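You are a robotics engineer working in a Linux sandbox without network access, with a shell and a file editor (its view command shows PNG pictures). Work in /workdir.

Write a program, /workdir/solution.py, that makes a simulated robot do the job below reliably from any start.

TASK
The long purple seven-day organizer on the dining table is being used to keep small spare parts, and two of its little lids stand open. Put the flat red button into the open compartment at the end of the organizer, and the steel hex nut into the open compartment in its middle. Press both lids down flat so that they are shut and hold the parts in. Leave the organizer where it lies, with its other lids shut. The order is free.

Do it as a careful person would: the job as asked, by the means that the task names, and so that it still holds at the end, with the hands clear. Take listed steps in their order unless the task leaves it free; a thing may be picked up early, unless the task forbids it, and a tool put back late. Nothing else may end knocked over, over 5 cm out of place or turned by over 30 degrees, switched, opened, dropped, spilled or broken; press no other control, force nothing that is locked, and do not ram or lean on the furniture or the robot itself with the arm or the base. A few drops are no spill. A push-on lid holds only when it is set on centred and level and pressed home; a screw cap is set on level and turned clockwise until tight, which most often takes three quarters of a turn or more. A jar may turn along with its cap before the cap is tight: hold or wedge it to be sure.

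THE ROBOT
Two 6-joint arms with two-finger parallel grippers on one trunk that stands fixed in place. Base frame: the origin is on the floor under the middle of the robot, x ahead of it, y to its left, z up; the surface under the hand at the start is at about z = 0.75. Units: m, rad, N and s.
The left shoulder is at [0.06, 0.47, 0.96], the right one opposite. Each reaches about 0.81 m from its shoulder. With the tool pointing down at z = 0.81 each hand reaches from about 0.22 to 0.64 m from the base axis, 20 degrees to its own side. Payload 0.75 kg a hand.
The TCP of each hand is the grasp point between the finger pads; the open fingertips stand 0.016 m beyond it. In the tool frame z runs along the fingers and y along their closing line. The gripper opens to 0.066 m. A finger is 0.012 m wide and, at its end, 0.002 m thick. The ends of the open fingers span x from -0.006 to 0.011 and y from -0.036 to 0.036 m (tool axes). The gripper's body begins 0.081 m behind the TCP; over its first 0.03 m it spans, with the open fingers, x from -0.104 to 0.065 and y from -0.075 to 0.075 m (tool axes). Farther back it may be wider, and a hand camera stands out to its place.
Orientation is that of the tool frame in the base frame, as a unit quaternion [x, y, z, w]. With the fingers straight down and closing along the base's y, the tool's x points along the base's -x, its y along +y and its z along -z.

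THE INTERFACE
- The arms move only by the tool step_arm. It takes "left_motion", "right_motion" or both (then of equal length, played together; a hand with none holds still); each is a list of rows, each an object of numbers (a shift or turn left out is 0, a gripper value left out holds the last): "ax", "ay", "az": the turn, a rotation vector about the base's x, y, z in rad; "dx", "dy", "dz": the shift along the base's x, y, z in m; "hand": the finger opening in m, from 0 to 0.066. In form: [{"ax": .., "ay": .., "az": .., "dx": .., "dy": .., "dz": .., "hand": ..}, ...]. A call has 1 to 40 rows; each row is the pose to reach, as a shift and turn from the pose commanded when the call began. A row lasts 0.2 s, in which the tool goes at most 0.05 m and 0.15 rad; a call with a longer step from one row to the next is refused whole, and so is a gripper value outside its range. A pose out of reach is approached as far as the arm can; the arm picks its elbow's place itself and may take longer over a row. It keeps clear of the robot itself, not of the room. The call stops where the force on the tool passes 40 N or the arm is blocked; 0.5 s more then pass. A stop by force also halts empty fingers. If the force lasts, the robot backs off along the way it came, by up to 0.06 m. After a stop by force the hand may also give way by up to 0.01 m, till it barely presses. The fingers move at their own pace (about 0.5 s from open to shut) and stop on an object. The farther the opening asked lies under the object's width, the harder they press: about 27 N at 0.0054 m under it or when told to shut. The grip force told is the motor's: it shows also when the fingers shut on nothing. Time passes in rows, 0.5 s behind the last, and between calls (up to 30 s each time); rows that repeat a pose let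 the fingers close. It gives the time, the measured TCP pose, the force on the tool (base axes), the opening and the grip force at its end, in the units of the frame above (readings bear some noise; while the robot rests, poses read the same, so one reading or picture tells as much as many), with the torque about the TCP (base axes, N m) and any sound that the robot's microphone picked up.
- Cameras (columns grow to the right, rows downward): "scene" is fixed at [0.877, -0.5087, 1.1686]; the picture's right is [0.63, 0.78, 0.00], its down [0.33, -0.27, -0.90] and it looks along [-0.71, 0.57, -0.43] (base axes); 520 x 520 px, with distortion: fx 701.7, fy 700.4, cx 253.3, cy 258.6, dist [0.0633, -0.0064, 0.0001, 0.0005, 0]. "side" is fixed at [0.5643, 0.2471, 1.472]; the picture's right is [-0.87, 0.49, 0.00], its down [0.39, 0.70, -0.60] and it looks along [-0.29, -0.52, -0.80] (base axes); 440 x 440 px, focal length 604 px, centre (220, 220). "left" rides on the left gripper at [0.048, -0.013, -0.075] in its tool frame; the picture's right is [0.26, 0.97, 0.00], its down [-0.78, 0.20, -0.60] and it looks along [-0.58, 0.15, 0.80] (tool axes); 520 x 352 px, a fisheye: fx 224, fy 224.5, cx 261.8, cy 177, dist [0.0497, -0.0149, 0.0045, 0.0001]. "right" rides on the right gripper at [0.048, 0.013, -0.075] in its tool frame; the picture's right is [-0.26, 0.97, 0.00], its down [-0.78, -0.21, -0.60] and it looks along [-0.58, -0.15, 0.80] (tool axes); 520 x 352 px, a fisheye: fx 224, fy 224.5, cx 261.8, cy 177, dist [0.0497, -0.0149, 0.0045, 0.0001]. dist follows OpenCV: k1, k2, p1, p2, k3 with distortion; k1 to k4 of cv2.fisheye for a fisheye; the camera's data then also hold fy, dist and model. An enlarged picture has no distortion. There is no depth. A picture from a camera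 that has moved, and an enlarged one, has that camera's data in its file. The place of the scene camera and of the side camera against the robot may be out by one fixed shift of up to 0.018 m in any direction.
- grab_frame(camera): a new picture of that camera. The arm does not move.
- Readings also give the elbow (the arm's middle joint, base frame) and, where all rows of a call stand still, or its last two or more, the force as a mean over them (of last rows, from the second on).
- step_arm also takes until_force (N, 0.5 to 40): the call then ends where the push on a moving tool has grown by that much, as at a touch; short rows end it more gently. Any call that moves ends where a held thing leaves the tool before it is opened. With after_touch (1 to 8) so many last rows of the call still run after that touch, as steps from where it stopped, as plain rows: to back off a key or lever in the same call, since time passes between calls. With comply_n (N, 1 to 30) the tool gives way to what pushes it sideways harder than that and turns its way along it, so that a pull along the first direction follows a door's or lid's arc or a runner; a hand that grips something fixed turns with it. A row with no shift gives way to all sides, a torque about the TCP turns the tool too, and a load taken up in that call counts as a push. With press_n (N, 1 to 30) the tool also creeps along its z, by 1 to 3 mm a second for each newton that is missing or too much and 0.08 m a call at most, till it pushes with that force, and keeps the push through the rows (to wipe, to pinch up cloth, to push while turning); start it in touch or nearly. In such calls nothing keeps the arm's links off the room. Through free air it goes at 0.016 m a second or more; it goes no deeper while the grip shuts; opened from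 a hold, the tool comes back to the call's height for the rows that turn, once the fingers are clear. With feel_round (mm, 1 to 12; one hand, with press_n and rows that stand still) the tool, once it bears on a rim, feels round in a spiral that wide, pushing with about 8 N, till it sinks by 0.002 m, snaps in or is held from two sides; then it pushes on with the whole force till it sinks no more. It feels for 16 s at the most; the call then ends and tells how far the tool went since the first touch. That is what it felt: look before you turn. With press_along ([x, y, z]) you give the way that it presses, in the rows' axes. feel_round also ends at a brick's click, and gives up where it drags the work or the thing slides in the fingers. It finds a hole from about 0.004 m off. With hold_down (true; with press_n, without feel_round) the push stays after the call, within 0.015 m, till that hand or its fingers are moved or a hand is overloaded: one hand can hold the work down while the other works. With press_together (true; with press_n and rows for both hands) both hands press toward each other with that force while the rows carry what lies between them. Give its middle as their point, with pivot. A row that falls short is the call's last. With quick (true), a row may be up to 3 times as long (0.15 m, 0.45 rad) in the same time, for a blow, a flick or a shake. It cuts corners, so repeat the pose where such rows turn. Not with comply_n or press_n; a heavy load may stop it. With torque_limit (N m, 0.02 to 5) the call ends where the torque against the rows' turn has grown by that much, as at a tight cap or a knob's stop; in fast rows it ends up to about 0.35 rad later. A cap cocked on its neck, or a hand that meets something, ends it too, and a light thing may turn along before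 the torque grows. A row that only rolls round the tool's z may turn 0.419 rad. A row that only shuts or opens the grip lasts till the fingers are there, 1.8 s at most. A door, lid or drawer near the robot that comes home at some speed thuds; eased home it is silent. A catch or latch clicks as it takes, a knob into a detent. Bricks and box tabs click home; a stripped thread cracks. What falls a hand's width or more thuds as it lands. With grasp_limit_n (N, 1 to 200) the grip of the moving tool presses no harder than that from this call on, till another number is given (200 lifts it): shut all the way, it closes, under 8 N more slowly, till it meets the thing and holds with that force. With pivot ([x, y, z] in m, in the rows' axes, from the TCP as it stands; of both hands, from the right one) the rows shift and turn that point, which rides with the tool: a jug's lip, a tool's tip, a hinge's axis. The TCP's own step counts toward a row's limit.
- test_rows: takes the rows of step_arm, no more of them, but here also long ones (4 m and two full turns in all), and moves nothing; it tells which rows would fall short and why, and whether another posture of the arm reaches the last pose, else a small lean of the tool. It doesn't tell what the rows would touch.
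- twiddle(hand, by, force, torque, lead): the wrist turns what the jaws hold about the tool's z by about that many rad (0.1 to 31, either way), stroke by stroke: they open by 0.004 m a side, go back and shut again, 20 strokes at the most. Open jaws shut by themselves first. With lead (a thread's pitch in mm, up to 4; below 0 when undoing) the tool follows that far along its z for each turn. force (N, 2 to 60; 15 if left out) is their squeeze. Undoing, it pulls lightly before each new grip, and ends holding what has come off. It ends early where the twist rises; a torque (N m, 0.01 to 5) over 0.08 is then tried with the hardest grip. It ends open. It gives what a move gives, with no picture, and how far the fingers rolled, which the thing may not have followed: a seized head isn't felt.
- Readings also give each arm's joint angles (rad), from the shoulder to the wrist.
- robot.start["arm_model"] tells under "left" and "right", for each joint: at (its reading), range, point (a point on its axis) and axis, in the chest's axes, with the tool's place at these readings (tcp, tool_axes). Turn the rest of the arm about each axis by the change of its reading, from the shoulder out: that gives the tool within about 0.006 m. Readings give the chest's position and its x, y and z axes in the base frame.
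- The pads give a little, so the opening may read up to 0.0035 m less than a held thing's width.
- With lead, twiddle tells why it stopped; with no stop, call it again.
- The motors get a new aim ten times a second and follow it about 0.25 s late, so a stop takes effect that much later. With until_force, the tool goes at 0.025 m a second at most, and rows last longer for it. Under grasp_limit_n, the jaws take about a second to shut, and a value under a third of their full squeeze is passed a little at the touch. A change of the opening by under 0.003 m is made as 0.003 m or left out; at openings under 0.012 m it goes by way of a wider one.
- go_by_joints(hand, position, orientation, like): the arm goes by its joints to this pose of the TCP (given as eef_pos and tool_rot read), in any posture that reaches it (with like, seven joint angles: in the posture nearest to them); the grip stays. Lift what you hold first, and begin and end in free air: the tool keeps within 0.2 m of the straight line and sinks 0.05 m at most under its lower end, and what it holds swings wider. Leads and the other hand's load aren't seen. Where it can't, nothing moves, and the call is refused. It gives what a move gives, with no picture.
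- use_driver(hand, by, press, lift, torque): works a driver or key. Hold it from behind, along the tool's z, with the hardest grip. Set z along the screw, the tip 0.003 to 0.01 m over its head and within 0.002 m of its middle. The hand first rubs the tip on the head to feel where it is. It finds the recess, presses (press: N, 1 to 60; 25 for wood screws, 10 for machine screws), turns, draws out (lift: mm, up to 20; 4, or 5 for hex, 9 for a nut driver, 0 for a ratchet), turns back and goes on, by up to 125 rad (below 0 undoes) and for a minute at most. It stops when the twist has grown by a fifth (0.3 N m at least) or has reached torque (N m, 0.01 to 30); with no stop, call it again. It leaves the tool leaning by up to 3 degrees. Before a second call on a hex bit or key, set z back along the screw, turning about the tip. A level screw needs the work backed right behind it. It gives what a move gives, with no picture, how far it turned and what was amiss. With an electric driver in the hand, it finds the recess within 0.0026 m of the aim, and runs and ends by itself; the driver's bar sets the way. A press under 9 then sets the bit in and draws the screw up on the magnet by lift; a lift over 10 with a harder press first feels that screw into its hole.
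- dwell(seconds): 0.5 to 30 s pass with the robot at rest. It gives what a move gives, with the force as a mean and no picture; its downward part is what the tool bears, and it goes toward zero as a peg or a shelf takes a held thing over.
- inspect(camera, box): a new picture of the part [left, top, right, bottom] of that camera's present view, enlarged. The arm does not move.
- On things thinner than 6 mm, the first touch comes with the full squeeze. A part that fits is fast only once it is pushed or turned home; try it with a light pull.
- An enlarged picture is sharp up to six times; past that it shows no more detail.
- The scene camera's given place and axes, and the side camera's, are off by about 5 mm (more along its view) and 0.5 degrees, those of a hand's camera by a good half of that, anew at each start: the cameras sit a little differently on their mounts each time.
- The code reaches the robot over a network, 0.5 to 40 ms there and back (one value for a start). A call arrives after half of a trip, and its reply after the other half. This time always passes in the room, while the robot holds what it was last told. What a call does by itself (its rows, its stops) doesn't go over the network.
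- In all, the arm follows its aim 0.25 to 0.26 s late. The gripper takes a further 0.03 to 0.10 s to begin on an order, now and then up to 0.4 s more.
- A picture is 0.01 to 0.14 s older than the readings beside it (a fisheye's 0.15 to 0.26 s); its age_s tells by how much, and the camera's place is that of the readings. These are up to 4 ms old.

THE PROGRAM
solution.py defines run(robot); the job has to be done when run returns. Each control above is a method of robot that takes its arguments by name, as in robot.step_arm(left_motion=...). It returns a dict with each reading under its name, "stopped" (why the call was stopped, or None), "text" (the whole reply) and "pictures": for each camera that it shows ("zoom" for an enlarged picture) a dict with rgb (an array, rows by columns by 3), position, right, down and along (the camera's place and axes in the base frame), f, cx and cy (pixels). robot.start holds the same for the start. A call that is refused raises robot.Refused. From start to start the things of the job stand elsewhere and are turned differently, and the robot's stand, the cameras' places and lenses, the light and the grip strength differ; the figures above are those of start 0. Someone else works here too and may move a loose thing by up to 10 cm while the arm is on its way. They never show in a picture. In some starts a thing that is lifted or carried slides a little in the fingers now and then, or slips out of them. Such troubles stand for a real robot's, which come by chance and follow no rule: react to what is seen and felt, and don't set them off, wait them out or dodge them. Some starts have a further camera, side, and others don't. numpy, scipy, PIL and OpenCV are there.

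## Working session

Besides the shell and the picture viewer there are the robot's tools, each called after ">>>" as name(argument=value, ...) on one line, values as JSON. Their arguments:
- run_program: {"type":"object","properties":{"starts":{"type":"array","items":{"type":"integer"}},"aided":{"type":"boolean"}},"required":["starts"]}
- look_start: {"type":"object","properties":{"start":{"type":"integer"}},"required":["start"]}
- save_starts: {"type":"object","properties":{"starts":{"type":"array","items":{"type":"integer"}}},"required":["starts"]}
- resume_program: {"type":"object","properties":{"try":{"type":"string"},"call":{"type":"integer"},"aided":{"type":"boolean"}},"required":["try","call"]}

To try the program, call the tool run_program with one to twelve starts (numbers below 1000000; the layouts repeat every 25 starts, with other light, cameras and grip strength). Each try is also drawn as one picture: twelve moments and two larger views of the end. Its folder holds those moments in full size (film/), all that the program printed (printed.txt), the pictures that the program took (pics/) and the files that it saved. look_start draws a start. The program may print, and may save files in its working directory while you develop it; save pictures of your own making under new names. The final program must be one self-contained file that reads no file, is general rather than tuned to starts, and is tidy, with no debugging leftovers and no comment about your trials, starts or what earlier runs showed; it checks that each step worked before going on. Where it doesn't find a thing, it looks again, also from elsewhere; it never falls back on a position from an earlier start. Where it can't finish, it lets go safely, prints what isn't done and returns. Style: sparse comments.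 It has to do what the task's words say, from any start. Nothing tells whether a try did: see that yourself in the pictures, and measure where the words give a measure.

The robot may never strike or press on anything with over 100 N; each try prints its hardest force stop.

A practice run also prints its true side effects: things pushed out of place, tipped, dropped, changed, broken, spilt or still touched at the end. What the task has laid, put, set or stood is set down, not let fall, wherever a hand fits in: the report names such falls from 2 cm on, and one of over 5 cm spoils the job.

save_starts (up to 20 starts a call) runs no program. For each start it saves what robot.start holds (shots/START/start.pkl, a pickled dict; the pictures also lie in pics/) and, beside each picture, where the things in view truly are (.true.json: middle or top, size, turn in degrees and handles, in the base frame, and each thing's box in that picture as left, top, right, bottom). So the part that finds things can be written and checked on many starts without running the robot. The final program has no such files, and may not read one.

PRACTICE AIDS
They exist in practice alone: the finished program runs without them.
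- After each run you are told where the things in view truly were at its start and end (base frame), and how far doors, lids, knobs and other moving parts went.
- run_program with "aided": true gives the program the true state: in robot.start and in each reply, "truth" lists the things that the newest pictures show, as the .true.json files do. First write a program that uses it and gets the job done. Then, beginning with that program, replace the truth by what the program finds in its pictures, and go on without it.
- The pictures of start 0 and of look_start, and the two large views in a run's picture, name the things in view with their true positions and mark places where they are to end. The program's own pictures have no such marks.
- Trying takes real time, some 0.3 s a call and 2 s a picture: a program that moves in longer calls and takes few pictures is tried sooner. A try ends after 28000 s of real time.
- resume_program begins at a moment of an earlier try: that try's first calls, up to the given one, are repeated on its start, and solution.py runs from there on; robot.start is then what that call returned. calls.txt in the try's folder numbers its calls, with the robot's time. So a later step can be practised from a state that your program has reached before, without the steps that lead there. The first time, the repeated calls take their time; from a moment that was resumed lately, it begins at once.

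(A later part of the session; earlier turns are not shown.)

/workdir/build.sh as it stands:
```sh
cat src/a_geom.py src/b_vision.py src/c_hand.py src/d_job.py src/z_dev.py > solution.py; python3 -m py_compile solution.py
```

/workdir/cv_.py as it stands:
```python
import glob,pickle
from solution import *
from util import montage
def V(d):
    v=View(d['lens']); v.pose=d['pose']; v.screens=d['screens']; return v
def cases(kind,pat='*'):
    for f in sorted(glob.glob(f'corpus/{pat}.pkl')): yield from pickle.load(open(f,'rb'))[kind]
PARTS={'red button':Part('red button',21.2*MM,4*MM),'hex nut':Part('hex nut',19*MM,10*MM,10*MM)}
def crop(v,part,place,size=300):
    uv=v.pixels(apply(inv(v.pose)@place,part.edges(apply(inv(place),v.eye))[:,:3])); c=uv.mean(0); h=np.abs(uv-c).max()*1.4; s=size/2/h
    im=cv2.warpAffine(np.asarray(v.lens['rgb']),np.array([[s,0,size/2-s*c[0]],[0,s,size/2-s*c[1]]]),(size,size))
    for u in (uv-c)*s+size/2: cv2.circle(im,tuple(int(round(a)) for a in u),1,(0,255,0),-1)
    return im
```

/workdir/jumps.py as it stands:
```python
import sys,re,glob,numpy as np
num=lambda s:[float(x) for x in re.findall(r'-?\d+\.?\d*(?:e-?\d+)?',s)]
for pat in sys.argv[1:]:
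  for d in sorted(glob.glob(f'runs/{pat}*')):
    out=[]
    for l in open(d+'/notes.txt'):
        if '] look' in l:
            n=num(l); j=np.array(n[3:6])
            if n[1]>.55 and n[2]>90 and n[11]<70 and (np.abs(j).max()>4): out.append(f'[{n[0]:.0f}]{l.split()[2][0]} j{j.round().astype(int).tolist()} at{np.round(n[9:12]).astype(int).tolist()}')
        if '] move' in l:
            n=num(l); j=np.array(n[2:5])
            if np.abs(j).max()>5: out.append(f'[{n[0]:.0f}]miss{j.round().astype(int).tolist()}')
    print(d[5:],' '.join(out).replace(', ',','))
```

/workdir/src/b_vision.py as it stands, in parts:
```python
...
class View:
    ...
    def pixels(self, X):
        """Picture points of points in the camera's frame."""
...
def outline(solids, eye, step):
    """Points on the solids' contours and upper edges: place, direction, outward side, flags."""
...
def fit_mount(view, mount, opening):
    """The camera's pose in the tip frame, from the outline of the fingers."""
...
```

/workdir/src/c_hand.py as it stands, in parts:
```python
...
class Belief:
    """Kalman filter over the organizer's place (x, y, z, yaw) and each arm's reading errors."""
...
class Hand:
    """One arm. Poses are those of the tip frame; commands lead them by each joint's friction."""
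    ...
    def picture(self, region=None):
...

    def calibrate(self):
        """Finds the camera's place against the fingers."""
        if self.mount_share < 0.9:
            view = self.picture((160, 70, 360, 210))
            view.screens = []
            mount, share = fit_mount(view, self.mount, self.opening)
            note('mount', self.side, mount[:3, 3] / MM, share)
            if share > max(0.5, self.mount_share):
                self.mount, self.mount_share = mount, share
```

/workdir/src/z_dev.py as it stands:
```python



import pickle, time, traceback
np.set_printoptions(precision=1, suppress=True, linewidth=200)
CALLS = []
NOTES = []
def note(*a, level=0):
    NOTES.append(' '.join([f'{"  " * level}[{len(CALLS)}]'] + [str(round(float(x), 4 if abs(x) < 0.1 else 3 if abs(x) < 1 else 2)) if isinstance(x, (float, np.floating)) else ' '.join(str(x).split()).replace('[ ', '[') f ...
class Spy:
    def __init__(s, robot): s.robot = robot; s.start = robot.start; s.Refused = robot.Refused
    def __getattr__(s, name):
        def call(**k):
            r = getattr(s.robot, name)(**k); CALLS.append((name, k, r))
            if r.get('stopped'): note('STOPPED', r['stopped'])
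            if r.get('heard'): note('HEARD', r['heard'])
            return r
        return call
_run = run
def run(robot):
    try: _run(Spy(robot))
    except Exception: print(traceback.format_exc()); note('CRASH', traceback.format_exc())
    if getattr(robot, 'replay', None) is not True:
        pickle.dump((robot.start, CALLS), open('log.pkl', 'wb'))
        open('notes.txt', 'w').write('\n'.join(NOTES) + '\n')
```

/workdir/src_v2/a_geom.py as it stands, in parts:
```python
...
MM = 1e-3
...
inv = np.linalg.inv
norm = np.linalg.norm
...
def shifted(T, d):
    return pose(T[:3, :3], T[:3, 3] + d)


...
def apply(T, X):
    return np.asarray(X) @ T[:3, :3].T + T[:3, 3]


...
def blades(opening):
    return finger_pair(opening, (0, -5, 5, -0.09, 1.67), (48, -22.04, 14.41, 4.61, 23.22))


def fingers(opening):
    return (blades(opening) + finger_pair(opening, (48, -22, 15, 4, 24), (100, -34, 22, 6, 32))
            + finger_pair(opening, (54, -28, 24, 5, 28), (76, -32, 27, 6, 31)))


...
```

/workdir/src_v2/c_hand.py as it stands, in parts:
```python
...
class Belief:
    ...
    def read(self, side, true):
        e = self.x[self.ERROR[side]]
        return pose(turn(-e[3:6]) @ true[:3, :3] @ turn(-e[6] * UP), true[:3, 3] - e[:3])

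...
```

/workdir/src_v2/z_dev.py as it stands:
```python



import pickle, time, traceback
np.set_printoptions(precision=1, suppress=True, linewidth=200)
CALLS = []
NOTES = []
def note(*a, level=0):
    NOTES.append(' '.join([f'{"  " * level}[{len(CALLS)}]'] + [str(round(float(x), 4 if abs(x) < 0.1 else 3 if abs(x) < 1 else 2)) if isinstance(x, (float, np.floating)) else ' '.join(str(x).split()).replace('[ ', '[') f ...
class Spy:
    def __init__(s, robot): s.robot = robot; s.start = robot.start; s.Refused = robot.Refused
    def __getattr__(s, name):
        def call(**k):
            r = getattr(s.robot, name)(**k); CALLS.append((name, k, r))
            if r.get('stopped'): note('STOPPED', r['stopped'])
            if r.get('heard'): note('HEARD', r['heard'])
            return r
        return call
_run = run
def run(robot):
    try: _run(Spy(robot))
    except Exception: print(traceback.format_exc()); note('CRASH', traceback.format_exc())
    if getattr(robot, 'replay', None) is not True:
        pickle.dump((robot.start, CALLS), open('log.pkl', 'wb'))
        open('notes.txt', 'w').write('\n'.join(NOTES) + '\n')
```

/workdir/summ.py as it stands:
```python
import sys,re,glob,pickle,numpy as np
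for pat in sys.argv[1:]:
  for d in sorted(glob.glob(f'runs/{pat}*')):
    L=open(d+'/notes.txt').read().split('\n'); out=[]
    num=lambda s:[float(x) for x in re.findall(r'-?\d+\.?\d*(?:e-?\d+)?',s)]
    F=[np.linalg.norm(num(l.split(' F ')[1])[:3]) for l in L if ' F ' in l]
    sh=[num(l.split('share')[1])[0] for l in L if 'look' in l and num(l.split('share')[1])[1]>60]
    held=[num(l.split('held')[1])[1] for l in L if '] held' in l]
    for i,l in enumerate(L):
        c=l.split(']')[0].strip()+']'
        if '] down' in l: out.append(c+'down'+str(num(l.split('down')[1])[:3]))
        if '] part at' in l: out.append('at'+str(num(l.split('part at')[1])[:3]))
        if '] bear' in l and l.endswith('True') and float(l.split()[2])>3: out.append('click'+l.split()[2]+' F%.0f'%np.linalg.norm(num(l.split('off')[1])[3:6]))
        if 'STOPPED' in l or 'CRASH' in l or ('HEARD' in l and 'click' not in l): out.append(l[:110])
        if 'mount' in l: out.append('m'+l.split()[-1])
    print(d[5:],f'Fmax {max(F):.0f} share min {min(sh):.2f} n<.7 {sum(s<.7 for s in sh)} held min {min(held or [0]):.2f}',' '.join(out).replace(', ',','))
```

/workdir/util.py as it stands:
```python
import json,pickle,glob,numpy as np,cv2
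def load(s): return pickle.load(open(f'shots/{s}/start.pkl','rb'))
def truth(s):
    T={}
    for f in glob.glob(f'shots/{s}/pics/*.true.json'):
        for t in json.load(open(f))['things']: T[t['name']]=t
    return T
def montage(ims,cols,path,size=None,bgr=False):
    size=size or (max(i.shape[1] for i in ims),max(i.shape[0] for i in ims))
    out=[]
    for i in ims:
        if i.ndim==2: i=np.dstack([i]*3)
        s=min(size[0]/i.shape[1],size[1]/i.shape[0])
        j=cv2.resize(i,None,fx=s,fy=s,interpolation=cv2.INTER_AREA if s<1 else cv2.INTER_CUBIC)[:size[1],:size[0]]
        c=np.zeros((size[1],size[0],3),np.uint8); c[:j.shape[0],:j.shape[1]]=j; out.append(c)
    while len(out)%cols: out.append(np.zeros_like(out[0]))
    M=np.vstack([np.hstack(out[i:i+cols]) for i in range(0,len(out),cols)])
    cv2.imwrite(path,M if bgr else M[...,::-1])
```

```bash
cd /workdir && python3 summ.py 010 && python3 jumps.py 010 && grep -E "look|outlier|costs|held|seat" runs/010_start26/notes.txt | cut -c1-130 | head -24; grep -h outlier runs/010*/notes.txt
```

```text
010_start13 Fmax 32 share min 0.62 n<.7 1 held min 0.93 m1.0 m0.972 [18]down[-0.1,0.9,-0.3] at[2.9,-0.4,15.2] click16 F19 [76]down[-0.0,0.4,-0.6] at[1.7,0.2,10.3] click16 F23
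010_start25 Fmax 33 share min 0.65 n<.7 1 held min 0.84 m1.0 [21]down[-0.4,-0.6,-0.2] at[1.5,-0.3,14.4] click12 F14 [77]down[0.8,-0.2,-1.0] at[1.1,-0.6,9.5] click12 F22
010_start26 Fmax 35 share min 0.42 n<.7 3 held min 0.93 m0.994 m0.828 [18]down[-2.7,-0.5,6.4] [24]down[0.8,-1.1,6.7] [30]down[1.6,-2.5,6.8] [61]down[-0.5,-0.8,-0.1] at[2.7,0.3,14.4] click20 F19 [118]down[-1.6,0.3,-0.7] at[0.6,-1.4,9.5] click12 F12
010_start29 Fmax 37 share min 0.61 n<.7 1 held min 0.88 m0.953 [19]down[-1.1,-0.7,0.3] at[1.5,0.7,13.7] click24 F25 [79]down[1.4,0.3,-0.7] at[1.8,-0.4,9.7] click16 F18
010_start32 Fmax 34 share min 0.73 n<.7 0 held min 0.95 m0.978 [17]down[0.5,-0.7,-0.1] at[2.6,0.5,12.6] click12 F13 m1.0 [75]down[-1.1,1.1,0.2] [108]down[-0.2,-0.3,-0.3] at[5.1,-0.5,14.2] click16 F16
010_start39 Fmax 31 share min 0.68 n<.7 1 held min 0.91 m0.977 [21]down[-0.9,1.0,0.1] at[1.4,-0.5,15.9] click16 F16 [86]down[0.0,-0.6,0.5] at[4.2,2.5,13.0] click16 F17
010_start13 [10]l j[-8,-4,1] at[-75,135,54]
010_start25 
010_start26 [16]miss[0,-1,7] [22]miss[1,-2,8] [28]miss[1,-3,9]
010_start29 [44]miss[0,1,6]
010_start32 [8]l j[6,-1,2] at[-64,51,56] [82]miss[1,1,7]
010_start39 
[5] look right share 0.894 564 jump [3.7 -7.7 -2.3] [-0.7 -1.4 -0.3] tip [-57. 56.5 166.1]
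[6] costs red button [39.3 50.6]
[10] look left share 0.163 15 jump [1. 0.7 0.7] [0. -0.2 0.3] tip [-62. 208.6 53.5]
[13] look left share 0.344 11 jump [0.1 0.2 -0.1] [0. -0.3 -0.2] tip [-69.6 225.1 14.7]
[33] held 0.0202 1.0 (0, 0, 0) [3.2 1.7 5.3] [-2.7 2.5 -57.2]
[33] seat [4.1 106.2 16.2] [11.7 -19.5 -52.6]
[35] look left share 0.42 170 jump [-2.9 -2.7 3.2] [-1.5 -2.8 -4.4] tip [-69.1 102.8 35.8]
[38] look left share 0.69 118 jump [2.9 1.3 1.7] [1.2 -2.1 -1.5] tip [-79.1 117.1 26.9]
[49] look right share 0.906 547 jump [-0.8 -6. -1.8] [0.1 0.2 0. ] tip [-58.4 117.9 167. ]
[50] costs red button [47.4 25.3]
[52] look right share 0.866 103 jump [-2. -0.2 1.6] [0.3 -0.2 0.1] tip [-89.5 99.9 53.7]
[55] look right share 0.894 42 jump [-1.5 1.6 1. ] [0.2 0.1 0. ] tip [-88.6 102.3 19.5]
[64] held 0.02 0.927 (0, 0, 0) [-1.1 -0.2 -0. ] [-0.9 -0.5 -57.3]
[64] seat [2.8 107.1 12.3] [8. 4. -56.6]
[66] look right share 0.886 195 jump [-1.7 -0.5 0.6] [0.3 -0. -0. ] tip [-67.7 105.7 27.6]
[67] held 0.02 1.0 (0, 0, 0) [-1. -0.2 -0.1] [-1. -0.4 -57.3]
[69] look right share 0.929 158 jump [-0.5 0.3 -0.1] [-0.1 -0.2 0.2] tip [-56.4 106.3 38.6]
[71] look right share 0.84 142 jump [0.3 0.3 -0.4] [0.1 -0.5 0.4] tip [3.7 106.4 37.8]
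[72] held 0.02 1.0 (0, 0, 0) [-0.6 -0.1 -0.7] [-0.7 -1. -57.3]
[74] look right share 0.853 139 jump [-0. 0. 0.2] [0.3 -0.4 0.1] tip [2.5 107. 31.9]
[75] held 0.02 1.0 (0, 0, 0) [-0.2 -0.1 -1.5] [-1.4 -0.7 -57.3]
[77] look right share 0.744 116 jump [-0.2 -0.5 -0.1] [0.2 -0.9 -0. ] tip [3.2 108.2 23.2]
[78] held 0.02 1.0 (0, 0, 0) [-0. 0.1 -2.3] [-1.1 -0.6 -57.3]
[80] look right share 0.772 115 jump [0.2 0.3 1. ] [0.7 -1. 0.1] tip [3. 108.4 12.9]
```

```bash
cd /workdir && export OMP_NUM_THREADS=1 OPENBLAS_NUM_THREADS=1; grep -h mount runs/0{09,10}*/notes.txt | awk '{print $3,$4,$5,$6,$7}' | sort | tr '\n' ';'; cat > t7.py <<'EOF'
from cv_ import *
import sys,re
np.set_printoptions(precision=1,suppress=True,linewidth=200)
def mounts(pat):
    for d in sorted(glob.glob(f'runs/{pat}*')):
        st,C=pickle.load(open(d+'/log.pkl','rb'))
        class R: start=st
        op={'left':.066,'right':.066}
        for i,(n,k,r) in enumerate(C):
            if n=='step_arm': op={s:r[s+'_gripper_width'] for s in op}
            if n=='inspect' and k['box']==[160,70,360,210]:
                yield f'{d[5:]}:{i+1}',View(r['pictures']['zoom']),Hand(R,k['camera'],Belief()).mount,op[k['camera']]
def draw(v,m,op):
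    im=np.ascontiguousarray(v.lens['rgb']).copy(); P=outline(blades(op),m[:3,3],.7*MM); P=P[(P[:,10]>0)&(P[:,2]>-.03)]
    for u in v.pixels(apply(inv(m),P[:,:3])): cv2.circle(im,tuple(int(round(a)) for a in u),1,(0,255,0),-1)
    return im
if __name__=='__main__':
    ims=[]
    for tag,v,m,op in mounts('010_start26'):
        m2,s=fit_mount(v,m,op); print(tag,op,s,m[:3,3]/MM,m2[:3,3]/MM); ims+=[draw(v,m,op),draw(v,m2,op)]
    montage(ims,2,'m.png',(600,420))
EOF
python3 t7.py
```

```text
left [42.7 -10.9 -89.6] 0.977;left [43.6 -15.4 -94. ];left [43.8 -14.8 -88.8] 0.977;left [44.1 -15.8 -90. ];left [44.2 -12.4 -88.3] 1.0;left [46.3 -12.5 -93.6] 0.995;left [46.4 -15.1 -89.7] 0.977;left [46.9 -16. -87.2] 1.0;left [47.8 -11.8 -91.2] 0.972;left [49.5 -14. -92.5] 0.986;right [39.9 13.1 -87.7] 1.0;right [41.3 14.2 -88.4] 1.0;right [42.6 11.1 -88.2] 0.982;right [42.6 14.6 -88.2] 0.989;right [42.6 15.2 -85.2] 0.953;right [42.8 13.2 -91.3] 1.0;right [43.4 9.5 -91.1] 1.0;right [44.1 10.9 -89.9] 0.994;right [44.5 11.5 -89.1] 1.0;right [44.7 14. -89.4] 1.0;right [45. 13.7 -93.2] 0.984;right [46.6 13. -89.1] 0.989;right [49.1 10.9 -90.7] 1.0;010_start26:4 0.0659 0.9942528735632183 [ 46.1  11.9 -90.5] [ 44.1  10.9 -89.9]
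010_start26:9 0.035 0.827906976744186 [ 43.9 -13.3 -90.8] [ 44.1 -15.8 -90. ]
```

View /workdir/m.png

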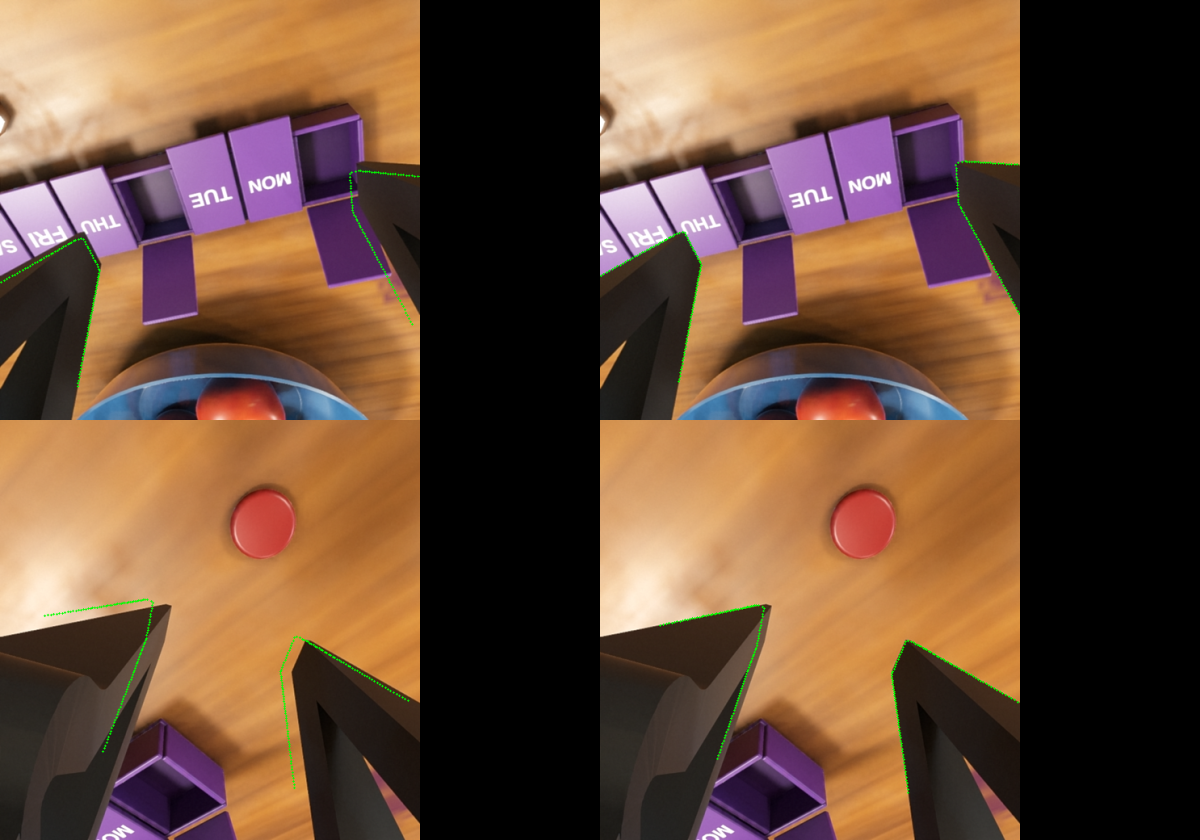

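```bash
cd /workdir && export OMP_NUM_THREADS=1 OPENBLAS_NUM_THREADS=1; cat > t8.py <<'EOF'
from t7 import *
rng=np.random.default_rng(0)
def multi(v,m,op,starts):
    return max((fit_mount(v,shifted(m,np.array(d)*MM),op) for d in starts),key=lambda f:f[1])
S=[(0,0,0),(0,0,-5),(0,0,5),(0,3,0),(0,-3,0)]
for tag,v,m,op in list(mounts('009'))+list(mounts('010')):
    a=fit_mount(v,m,op); b=multi(v,m,op,S); bad1=bad=0; worst=0
    for k in range(6):
        m0=shifted(b[0],rng.normal(0,3*MM,3)); c1=fit_mount(v,m0,op); c=multi(v,m0,op,S); bad1+=norm((c1[0]-b[0])[:3,3])>1.5*MM; e=norm((c[0]-b[0])[:3,3]); bad+=e>1.5*MM
    if bad1 or norm((a[0]-b[0])[:3,3])>.5*MM or b[1]<.96: print(tag,op,'%.2f %.2f'%(a[1],b[1]),(b[0]-a[0])[:3,3]/MM,(b[0]-m)[:3,3]/MM,bad1,bad)
EOF
python3 t8.py
```

```text
009_start10:4 0.066 0.99 0.99 [0. 0. 0.] [-2.6  0.6  2.4] 1 0
009_start6:4 0.0659 0.99 0.99 [0. 0. 0.] [1.3 0.6 1.1] 1 1
009_start6:22 0.0659 0.99 0.99 [0. 0. 0.] [ 2.3  1.  -3.1] 1 0
009_start7:4 0.0659 0.98 0.98 [0. 0. 0.] [-1.2  1.3  1.2] 1 0
009_start9:4 0.066 0.98 0.98 [-0.   0.1  0. ] [-3.4 -2.8  2.7] 1 0
010_start25:4 0.0661 1.00 1.00 [0. 0. 0.] [-3.   0.1  2.9] 1 1
010_start26:9 0.035 0.83 1.00 [ 1.4 -1.9 -5.1] [ 1.7 -4.4 -4.2] 0 0
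010_start29:4 0.0659 0.95 0.95 [0. 0. 0.] [-2.6  2.8  5.4] 0 0
010_start32:4 0.0659 0.98 0.98 [-0.  0. -0.] [-0.2 -2.1 -3.4] 2 1
010_start39:4 0.066 0.98 0.98 [0. 0. 0.] [ 0.  -1.4  2. ] 3 2
```

```bash
cd /workdir && export OMP_NUM_THREADS=1 OPENBLAS_NUM_THREADS=1; cat > /tmp/e7.py <<'EOF'
import sys; sys.path.insert(0,'/workdir')
from ed import *
H='src/c_hand.py'; D='src/d_job.py'; V='src/b_vision.py'
s=open('/workdir/'+H).read(); i=s.index("    def calibrate(self)")
open('/workdir/'+H,'w').write(s[:i]+'''    def calibrate(self):
        """Finds the camera's place against the fingers."""
        if self.mount_share > 0.95:
            return
        view, given = self.picture((160, 70, 360, 210)), self.mount
        view.screens = []
        for offset in sorted(itertools.product((0, -4 * MM, 4 * MM), repeat=3), key=norm):
            mount, share = fit_mount(view, shifted(given, offset), self.opening)
            if share > max(0.5, self.mount_share):
                self.mount, self.mount_share = mount, share
            if share > 0.95:
                break
        note('mount', self.side, self.mount[:3, 3] / MM, self.mount_share)
''')
EOF
python3 /tmp/e7.py; sh build.sh; cat > t8.py <<'EOF'
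from t7 import *
rng=np.random.default_rng(0)
def multi(v,m,op):
    best=(m,0)
    for d in sorted(itertools.product((0,-4*MM,4*MM),repeat=3),key=norm):
        best=max(best,fit_mount(v,shifted(m,d),op),key=lambda f:f[1])
        if best[1]>.95: break
    return best
E=[]
for tag,v,m,op in list(mounts('009'))+list(mounts('010')):
    b=multi(v,m,op)
    for k in range(6):
        d=rng.normal(0,3*MM,3); c=multi(v,shifted(b[0],d),op); e=(c[0]-b[0])[:3,3]; E.append(norm(e))
        if norm(e)>1*MM: print(tag,op,'%.2f'%c[1],d/MM,e/MM)
print(np.percentile(E,[50,90,100])/MM)
EOF
python3 t8.py
```

```text
[0.1 0.2 0.4]
```

```bash
cd /workdir && python3 - <<'EOF'
import glob,re,numpy as np
num=lambda s:[float(x) for x in re.findall(r'-?\d+\.?\d*(?:e-?\d+)?',s)]
for d in sorted(glob.glob('runs/0*')):
    try: L=open(d+'/notes.txt').read().split('\n')
    except: continue
    seq=[];out=[]
    for l in L:
        if '] down' in l and seq:
            out.append(seq); seq=[]
        if '] held' in l:
            n=num(l); seq.append(n[1:2]+n[-6:])
    if seq: out.append(seq)
    print(d[5:],' | '.join('%s'%np.round((np.array(s)-s[0])[np.abs(np.array(s)-s[0]).argmax(0),range(7)][[1,3,4]],1).tolist() for s in out))
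EOF
```

```text
006_start0 
006_start7 
007_start0 [0.6, -1.5, -1.1] | [-0.3, 0.2, 1.5]
007_start7 [0.6, -1.6, -1.9] | [0.0, 0.0, 0.0] | [-0.4, 0.7, 0.6]
008_start14 [0.6, -1.4, -2.3] | [0.0, 0.0, 0.0] | [0.2, -0.4, -0.2]
008_start2 [0.4, -1.1, 0.9] | [-0.2, -0.2, 1.1]
008_start3 [0.6, -1.3, -1.9] | [0.1, -0.3, 0.6]
008_start4 [0.4, -0.9, -5.2] | [-1.0, 0.8, 3.4]
009_start10 [0.9, -2.0, -2.3] | [0.1, 0.2, -0.3]
009_start11 [0.8, -1.8, -1.4] | [0.3, 0.8, -0.7]
009_start12 [1.0, -2.3, -0.6] | [0.1, -0.2, -0.4]
009_start5 [0.7, -1.4, 1.8] | [0.2, -0.2, -0.5]
009_start6 [0.9, -2.1, 1.7] | [0.2, -0.2, -0.7]
009_start7 [1.0, -2.4, -1.5] | [0.0, 0.0, 0.0] | [0.0, 0.0, 0.0] | [-0.3, 0.3, 0.4]
009_start8 [-2.0, -2.0, -14.4] | [0.3, -0.4, -0.4]
009_start9 [0.9, -2.1, -2.7] | [0.3, -0.3, -0.3]
010_start13 [1.0, -2.0, 1.3] | [0.2, -0.2, -0.4]
010_start25 [0.8, -2.1, -2.1] | [-0.1, 0.2, 0.2]
010_start26 [0.0, 0.0, 0.0] | [1.1, -2.3, -1.1] | [0.2, -0.4, -0.6]
010_start29 [0.9, -2.0, -1.2] | [0.1, -0.2, 0.2]
010_start32 [0.8, -2.0, -2.3] | [0.0, 0.0, 0.0] | [0.2, -0.5, 0.1]
010_start39 [0.7, -1.6, 3.7] | [0.1, -0.3, -0.2]
```

```bash
cd /workdir && cat build.sh && wc -l src/*.py && cat src/a_geom.py
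```

```text
cat src/a_geom.py src/b_vision.py src/c_hand.py src/d_job.py src/z_dev.py > solution.py; python3 -m py_compile solution.py
  153 src/a_geom.py
  292 src/b_vision.py
  267 src/c_hand.py
  605 src/d_job.py
   25 src/z_dev.py
 1342 total
"""Puts the button and the nut into the pill organizer and presses both lids shut.

The hand cameras measure the fingertips against the organizer and the parts; the arm's own
readings only bridge the short moves between two looks.
"""
import functools
import itertools

import cv2
import numpy as np
from scipy.spatial.transform import Rotation

MM = 1e-3
DEG = np.pi / 180
UP = np.array([0.0, 0.0, 1.0])
DOWN = np.diag([-1.0, 1.0, -1.0])
TABLE_Z = 0.75
TIP = np.array([4.0, 0.0, 16.0]) * MM  # middle of the fingertips, from the TCP
WIDE_OPEN = 0.066

# Organizer frame: origin under its middle, x toward the hinges, y along the row of cells.
PITCH = 36 * MM
HINGE = np.array([24.0, 0.0, 25.0]) * MM
LID_OPEN = 110.0
LID_TOP = 27.3 * MM
CELL_FLOOR = 2 * MM
MIDDLE = 3

inv = np.linalg.inv
norm = np.linalg.norm


class Trouble(Exception):
    """A step did not work; it may be tried again."""


# ---------------------------------------------------------------- geometry

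def turn(v):
    return cv2.Rodrigues(np.asarray(v, float))[0]


def pose(R=np.eye(3), p=(0, 0, 0)):
    T = np.eye(4)
    T[:3, :3], T[:3, 3] = R, p
    return T


def shifted(T, d):
    return pose(T[:3, :3], T[:3, 3] + d)


def twist(x):
    return pose(turn(x[3:]), x[:3])


def untwist(T):
    return np.r_[T[:3, 3], Rotation.from_matrix(T[:3, :3]).as_rotvec()]


def gap(A, B):
    """Shift and turn from pose A to pose B, in the outer frame's axes."""
    return np.r_[B[:3, 3] - A[:3, 3], untwist(B @ inv(A))[3:]]


def between(A, B, t):
    d = gap(A, B) * t
    return pose(turn(d[3:]) @ A[:3, :3], A[:3, 3] + d[:3])


def apply(T, X):
    return np.asarray(X) @ T[:3, :3].T + T[:3, 3]


def slopes(f, x, h=1e-5):
    y = f(x)
    return y, np.array([(f(x + d) - y) / h for d in h * np.eye(len(x))]).T


# A solid is a convex body of eight corners, ordered like those of box().
FACES = np.array([(0, 1, 3, 2), (4, 6, 7, 5), (0, 4, 5, 1), (2, 3, 7, 6), (0, 2, 6, 4), (1, 5, 7, 3)])
TOP_FACE = 5
EDGES = [(a, a + s, [i for i, f in enumerate(FACES) if a in f and a + s in f])
         for a in range(8) for s in (1, 2, 4) if not a & s]


def box(xs, ys, zs):
    return np.array([[x, y, z] for x in xs for y in ys for z in zs], float) * MM


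def planes(solid):
    F = solid[FACES]
    n = np.cross(F[:, 2] - F[:, 0], F[:, 3] - F[:, 1])
    n *= (np.sign(((F.mean(1) - solid.mean(0)) * n).sum(1)) / norm(n, axis=1))[:, None]
    return n, (n * F.mean(1)).sum(1)


def hidden(solids, eye, X, reach=1.0, grow=-0.1 * MM):
    """Which rays from the eye through X meet a solid within reach times their length."""
    hit = np.zeros(len(X), bool)
    for solid in solids:
        n, d = planes(solid)
        along = (X - eye) @ n.T
        t = (d + grow - n @ eye) / np.where(np.abs(along) < 1e-12, 1e-12, along)
        hit |= np.where(along < 0, t, 0).max(1) < np.where(along >= 0, t, reach).min(1).clip(max=reach)
    return hit


def wire(solid, step):
    return np.vstack([np.linspace(solid[a], solid[b], int(norm(solid[b] - solid[a]) / step) + 2)
                      for a, b, _ in EDGES])


def clearance(planed, X):
    """Least distance of the points X[..., n, 3] from solids given by their planes."""
    return np.min([(X @ n.T - d).max(-1).min(-1) for n, d in planed], axis=0)


def finger_pair(opening, low, high):
    """Two mirrored solids between sections (height, x from, x to, y from, y to), in the tip frame."""
    return [np.array([[s[1 + i], side * (opening / 2 / MM + s[3 + k]), -s[0]]
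                      for i in (0, 1) for k in (0, 1) for s in (low, high)]) * MM for side in (-1, 1)]


def blades(opening):
    return finger_pair(opening, (0, -5, 5, -0.09, 1.67), (48, -22.04, 14.41, 4.61, 23.22))


def fingers(opening):
    return (blades(opening) + finger_pair(opening, (48, -22, 15, 4, 24), (100, -34, 22, 6, 32))
            + finger_pair(opening, (54, -28, 24, 5, 28), (76, -32, 27, 6, 31)))


GRIPPER_BODY = [box((-32, 61), (-75, 75), (-127, -97)), box((-108, -32), (-25, 25), (-145, -97))]


def cell_middle(cell):
    return np.array([0.0, (cell - MIDDLE) * PITCH, 0.0])


def lid(cell, angle):
    flat = box((-33.7, 23.8), (-16.8, 16.8), (24.9, 27.0)) - HINGE
    return flat @ turn([0, angle * DEG, 0]).T + HINGE + cell_middle(cell)


def organizer(lids):
    return [box((-23.9, 23.9), (-127.4, 127.4), (0, 23.3))] + [lid(k, a) for k, a in enumerate(lids)]


def walls():
    return ([box((x, x + 3), (-127.5, 127.5), (-10, 24)) for x in (-24, 21)]
            + [box((-24, 24), (y - 1.5, y + 1.5), (-10, 24)) for y in range(-126, 127, 36)])
```

```bash
cd /workdir && cat src/b_vision.py
```

```text
# ---------------------------------------------------------------- pictures

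class View:
    def __init__(self, picture):
        self.lens = picture
        self.rgb = cv2.GaussianBlur(np.asarray(picture['rgb'], np.float32), (0, 0), 0.8)
        axes = np.c_[picture['right'], picture['down'], picture['along']]
        self.pose = pose(Rotation.from_matrix(axes).as_matrix(), picture['position'])
        self.screens = []  # solids in front of the lens, in the camera's frame

    @property
    def eye(self):
        return self.pose[:3, 3]

    def pixels(self, X):
        """Picture points of points in the camera's frame."""
        c = self.lens
        xy = X[..., :2] / np.maximum(X[..., 2:], 1e-4)
        r = norm(xy, axis=-1, keepdims=True) + 1e-9
        if c.get('model') == 'fisheye':
            a = np.arctan(r)
            xy = xy * a / r * (1 + sum(k * a ** (2 * i + 2) for i, k in enumerate(c['dist'])))
        elif 'dist' in c:
            r = np.minimum(r, 1)
            xy = xy * (1 + c['dist'][0] * r ** 2 + c['dist'][1] * r ** 4)
        return xy * [c['f'], c.get('fy', c['f'])] + [c['cx'] - 0.5, c['cy'] - 0.5]

    def shows(self, X, margin=3):
        uv = self.pixels(X)
        seen = ((uv > margin) & (uv < np.array(self.rgb.shape[1::-1]) - 1 - margin)).all(-1)
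        seen &= X[..., 2] > np.maximum(0.02, 0.5 * norm(X, axis=-1))
        seen[seen] = ~hidden(self.screens, np.zeros(3), X[seen], grow=1.2 * MM)
        return seen

    def plan(self, middle, half, step):
        """Top view of the level square about middle: colours, what is seen of it, its points."""
        s = np.arange(-half, half + step / 2, step)
        X = middle + np.stack(np.meshgrid(s, s, [0.0], indexing='ij'), -1)[:, :, 0]
        C = apply(inv(self.pose), X)
        return sample(self.rgb, self.pixels(C)), self.shows(C), X


def sample(image, uv):
    uv = uv.clip(-1e4, 1e4).astype(np.float32)
    return cv2.remap(image, uv[..., 0], uv[..., 1], cv2.INTER_LINEAR, borderMode=cv2.BORDER_REPLICATE)


def purple(rgb):
    return (np.minimum(rgb[..., 2], 1.6 * rgb[..., 0]) - rgb[..., 1]) / (rgb.sum(-1) + 25)


def red(rgb):
    r, g, b = np.moveaxis(rgb, -1, 0)
    return np.minimum(r - 2 * g + b, 2 * (r - b)).clip(0) / (r + g + b + 25)


def tint(rgb):
    """Brightness and two colour differences, so that shade counts less than colour."""
    r, g, b = np.moveaxis(np.log(rgb + 20), -1, 0)
    return np.stack([(r + g + b) / 4, r - b, r - 2 * g + b], -1)


def outline(solids, eye, step):
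    """Points on the solids' contours and upper edges: place, direction, outward side, flags."""
    rows = []
    for index, V in enumerate(solids):
        n, d = planes(V)
        facing = n @ eye > d
        for a, b, (f, g) in EDGES:
            contour, upper = facing[f] != facing[g], TOP_FACE in (f, g)
            if contour or (upper and facing[f]):
                e = V[b] - V[a]
                count = max(1, int(norm(e) / step))
                out = np.cross(e, V[a] - eye)
                out *= np.sign(out @ (V[a] - (V if contour else V[1::2]).mean(0))) / norm(out)
                t = (np.arange(count)[:, None] + 0.5) / count
                rows.append(np.c_[V[a] + t * e, np.tile(np.r_[e / norm(e), out, index, contour, upper], (count, 1))])
    return np.vstack(rows)


def edge_normals(view, to_camera, P):
    uv, ahead, outward = (view.pixels(apply(to_camera, P[:, :3] + 1e-4 * d)) for d in (0, P[:, 3:6], P[:, 6:9]))
    n = (ahead - uv)[:, ::-1] * [1, -1]
    return uv, n * (np.sign(((outward - uv) * n).sum(1)) / (norm(n, axis=1) + 1e-12))[:, None]


def find_edges(image, uv, n, reach, least):
    """How far along n the image falls most steeply (a colour image: changes most), and whether it does."""
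    s = np.arange(-reach - 2.0, reach + 3)
    line = uv[:, None] + s[:, None] * n[:, None]
    profile = sum(sample(image, line + k * (n[:, ::-1] * [1, -1])[:, None]) for k in (-1.5, 0, 1.5)) / 3
    g = profile[:, :-2] - profile[:, 2:]
    if g.ndim == 3:
        g = norm(g, axis=2)
    peak = (g[:, 1:-1] >= g[:, :-2]) & (g[:, 1:-1] >= g[:, 2:])
    k = np.argmax(np.where(peak, g[:, 1:-1], -1) * (1 - 0.4 * (s[2:-2] / reach) ** 2), 1)
    i = np.arange(len(uv))
    a, b, c = g[i, k], g[i, k + 1], g[i, k + 2]
    return s[k + 2] + 0.5 * (a - c) / np.minimum(a - 2 * b + c, -1e-9), peak[i, k] & (b > least)


def align(view, to_camera, x, spread, reaches, points, measure, weight=0.1, slack=1.5):
    """Moves a model, to_camera(x), onto the picture's edges.

    Gives x, its covariance, the share of edge points that agree, and their number.
    """
    prior = np.diag(1 / np.square(spread))
    for reach in reaches:
        P = points(x, reach)
        if len(P) < 16:
            return x, inv(prior), 0.0, 0
        uv, n = edge_normals(view, to_camera(x), P)
        offset, found = measure(P, uv, n, reach)
        X, goal, n = P[found, :3], (uv + offset[:, None] * n)[found], n[found]
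        scale = max(reach / 2.5, 1.0)
        for _ in range(4):
            r, J = slopes(lambda x: ((view.pixels(apply(to_camera(x), X)) - goal) * n).sum(1), x)
            w = weight / scale ** 2 / (1 + (r / scale) ** 2) ** 2
            H = J.T @ (J * w[:, None]) + prior
            x = x - np.linalg.solve(H, J.T @ (w * r) + prior @ x)
    agree = int((np.abs(r) < slack).sum())
    return x, inv(H), agree / len(P), agree


def fit_mount(view, mount, opening):
    """The camera's pose in the tip frame, from the outline of the fingers."""
    dark = -np.log(view.rgb.max(-1) + 10)

    def to_camera(x):
        return inv(mount @ twist(x))

    def points(x, reach):
        P = outline(blades(opening), inv(to_camera(x))[:3, 3], 0.7 * MM)
        return P[(P[:, 10] > 0) & (P[:, 2] > -0.03) & view.shows(apply(to_camera(x), P[:, :3]))]

    def measure(P, uv, n, reach):
        return find_edges(dark, uv, n, reach, 0.12) if reach > 3 else find_edges(view.rgb, uv, n, reach, 10)

    x, _, share, _ = align(view, to_camera, np.zeros(6), [3 * MM] * 3 + [0.3 * DEG] * 3,
                           (40, 24, 14, 8, 4, 3), points, measure, weight=0.3, slack=1.0)
    return mount @ twist(x), share


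def fit_organizer(view, frame, mount, lids, spread, reaches=(18, 12, 8, 6, 4, 3)):
    """Corrects frame, which carries the camera at mount and is given in the organizer's frame."""
    solids = organizer(lids)
    colour, light = purple(view.rgb), np.log(view.rgb.sum(-1) + 30)
    shut = np.r_[False, np.asarray(lids) < 5]

    def to_camera(x):
        return inv(frame @ twist(x) @ mount)

    def points(x, reach):
        eye = inv(to_camera(x))[:3, 3]
        P = outline(solids, eye, 2 * MM)
        C = apply(to_camera(x), P[:, :3])
        P = P[view.shows(C) & ~hidden(view.screens, np.zeros(3), C, 3, 1.2 * MM) & ~hidden(solids, eye, P[:, :3])]
        for d in (0.4 * MM, 2.5 * MM):
            P[:, 10] *= ~hidden(solids, eye, P[:, :3] + d * P[:, 6:9], 3)
        return P[(P[:, 10] > 0) | ((P[:, 11] > 0) & shut[P[:, 9].astype(int)] & (reach <= 6))]

    def measure(P, uv, n, reach):
        offset, found = find_edges(colour, uv, n, reach, 0.04)
        if reach <= 3:
            extra, sharp = find_edges(view.rgb, uv + offset[:, None] * n, n, 1, 6)
            offset = offset + np.where(sharp, extra, 0)
        inner = P[:, 10] == 0
        if inner.any():
            offset[inner], found[inner] = find_edges(light, uv[inner], n[inner], reach, 0.12)
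        return offset, found

    x, cov, share, count = align(view, to_camera, np.zeros(6), spread, reaches, points, measure)
    return frame @ twist(x), cov, share, count


def spot_organizer(view, middle, half, yaws, lid_sets):
    """Rough places of the organizer in a picture, best first, as (pose, lids)."""
    step = 2 * MM
    rgb, seen, X = view.plan(middle + LID_TOP * UP, half, step)
    colour = purple(rgb)
    at = np.unravel_index(np.argmax(cv2.blur((colour - 0.05).clip(0, 0.15) * seen, (31, 31))), seen.shape)
    near = tuple(slice(max(0, i - 130), i + 130) for i in at)
    score = (np.clip((colour - 0.02) / 0.05, -1, 1) * seen)[near].astype(np.float32)
    about, X, found = X[at] - LID_TOP * UP, X[near], []
    for lids in lid_sets:
        for yaw in yaws:
            R, stencil = turn(yaw * UP), np.zeros((181, 181), np.float32)
            for solid in organizer(lids):
                rays = solid @ R.T + about - view.eye
                flat = view.eye + rays * (X[0, 0, 2] - view.eye[2]) / np.minimum(rays[:, 2:], -0.01) - about
                cv2.fillConvexPoly(stencil, cv2.convexHull(np.round(flat[:, 1::-1] / step + 90).astype(np.int32)), 1)
            match = cv2.filter2D(score, -1, stencil, borderType=cv2.BORDER_CONSTANT)
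            at = np.unravel_index(np.argmax(match), match.shape)
            found.append((match[at], pose(R, X[at] - LID_TOP * UP), lids))
    found.sort(key=lambda f: -f[0])
    return [f[1:] for f in found[:4] if f[0] > 300]


class Part:
    """A flat part. Its frame stands under its middle; rings are the outlines of its top."""

    def __init__(self, name, width, height, hole=None):
        self.name, self.width, self.height, self.hole = name, width, height, hole
        self.place, self.cell = None, None
        self.missed = False  # once a whole search has missed it, a weaker match will do

    def rim(self):
        a = np.arange(6) * 60 * DEG + 30 * DEG if self.hole else np.arange(16) * np.pi / 8
        radius = self.width / 2 / (np.cos(30 * DEG) if self.hole else 1)
        return np.vstack([np.c_[radius * np.cos(a), radius * np.sin(a), 0 * a + z] for z in (0, self.height)])

    def edges(self, eye):
        if not self.hole:
            a = np.arange(64) * np.pi / 32
            out = np.c_[np.cos(a), np.sin(a), 0 * a]
            z = np.where(out @ eye > self.width / 2, 0.7 * MM, self.height - 0.7 * MM)
            return np.c_[out * (self.width / 2 - 0.1 * MM) + z[:, None] * UP, np.cross(UP, out), out]
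        rows = []
        for width, side, count in ((self.width, 1, 8), (self.hole, -1, 4)):
            for a in np.arange(6) * 60 * DEG:
                out, along = np.array([np.cos(a), np.sin(a), 0]), np.array([-np.sin(a), np.cos(a), 0])
                rows += [np.r_[(out + t * along) * width / 2 + self.height * UP, along, side * out]
                         for t in np.linspace(-0.45, 0.45, count)]
        return np.array(rows)

    def spot(self, view, middle, half):
        """Likely poses on the level square about middle, best first, as (score, pose)."""
        step = (0.5 if half < 0.05 else 1.0) * MM
        rgb, seen, X = view.plan(middle + self.height * UP, half + 0.016, step)
        image = cv2.GaussianBlur(tint(rgb) if self.hole else red(rgb)[..., None], (0, 0), 0.5 * MM / step)
        image = image.reshape(*seen.shape, -1)

        def at(radius, a, source=image):
            return np.roll(source, (-round(radius * np.cos(a) / step), -round(radius * np.sin(a) / step)), (0, 1))

        yaws = np.arange(0, 60, 15) * DEG if self.hole else [0.0]
        scores = []
        for yaw in yaws:
            if self.hole:
                sides = yaw + np.arange(6) * 60 * DEG
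                face = np.array([at((self.width + self.hole) / 4, a) for a in yaw + np.arange(12) * 30 * DEG])
                top = face.mean(0)
                contrast = [norm(top - at(r, a), axis=-1) for a in sides
                            for r in (self.width / 2 + 1.7 * MM, self.hole / 2 - 1.7 * MM)]
                scores.append(np.sort(contrast, 0)[1:7].mean(0) - 1.5 * norm(face - top, axis=-1).mean(0))
            else:
                sides = np.arange(12) * 30 * DEG
                contrast = [at(self.width / 2 - 2.5 * MM, a) - at(self.width / 2 + 3 * MM, a) for a in sides]
                scores.append(2 * np.sort(contrast, 0)[1:7].mean(0)[..., 0])
        border = int(0.016 / step)
        usable = np.pad(seen[border:-border, border:-border], border)
        usable &= cv2.blur(seen.astype(np.float32), (int(self.width / step),) * 2) > 0.8
        best, found = np.where(usable, np.max(scores, 0), 0), []
        while len(found) < 4 and best.max() > 0.04:
            near = norm(X - X[np.unravel_index(np.argmax(best), best.shape)], axis=-1) < self.width * 0.7
            peak = X[near & (best > 0.7 * best.max())].mean(0)
            found.append((float(best.max()), pose(p=peak - self.height * UP)))
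            best[near] = 0
        return found

    def fit(self, view, place, spread, cover=()):
        """Corrects the part's pose by its edges; cover are solids that may hide some of them."""
        colour = tint(view.rgb) if self.hole else red(view.rgb)
        size = view.lens['f'] * MM / norm(place[:3, 3] - view.eye)

        def to_camera(x):
            return inv(view.pose) @ place @ twist(x)

        def points(x, reach):
            P = self.edges(inv(to_camera(x))[:3, 3])
            return P[view.shows(apply(to_camera(x), P[:, :3]))
                     & ~hidden(cover, view.eye, apply(place @ twist(x), P[:, :3]), grow=0.5 * MM)]

        def measure(P, uv, n, reach):
            offset, found = find_edges(colour, uv, n, reach, 0.04 if self.hole else 0.015)
            inner = found & ((P[:, :3] * P[:, 6:9]).sum(1) < 0)
            if inner.sum() > 8 and (found & ~inner).sum() > 8:
                # a bright top spreads over both of its edges alike
                spill = np.average([np.median(offset[inner]), np.median(offset[found & ~inner])],
                                   weights=[self.width, self.hole])
                offset = offset - np.clip(spill, -0.5 * size, 0.9 * size)
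            elif reach <= 3 and not self.hole:
                extra, sharp = find_edges(view.rgb, uv + offset[:, None] * n, n, 1, 6)
                offset = offset + np.where(sharp, extra, 0)
            return offset, found

        reaches = [max(3, round(r * size)) for r in (2.2, 2.2, 1.5, 1.0, 1.0, 0.8)]
        x, _, share, count = align(view, to_camera, np.zeros(6), spread, reaches, points, measure,
                                   weight=0.3, slack=max(1.0, 0.35 * size))
        return place @ twist(x), share, count
```

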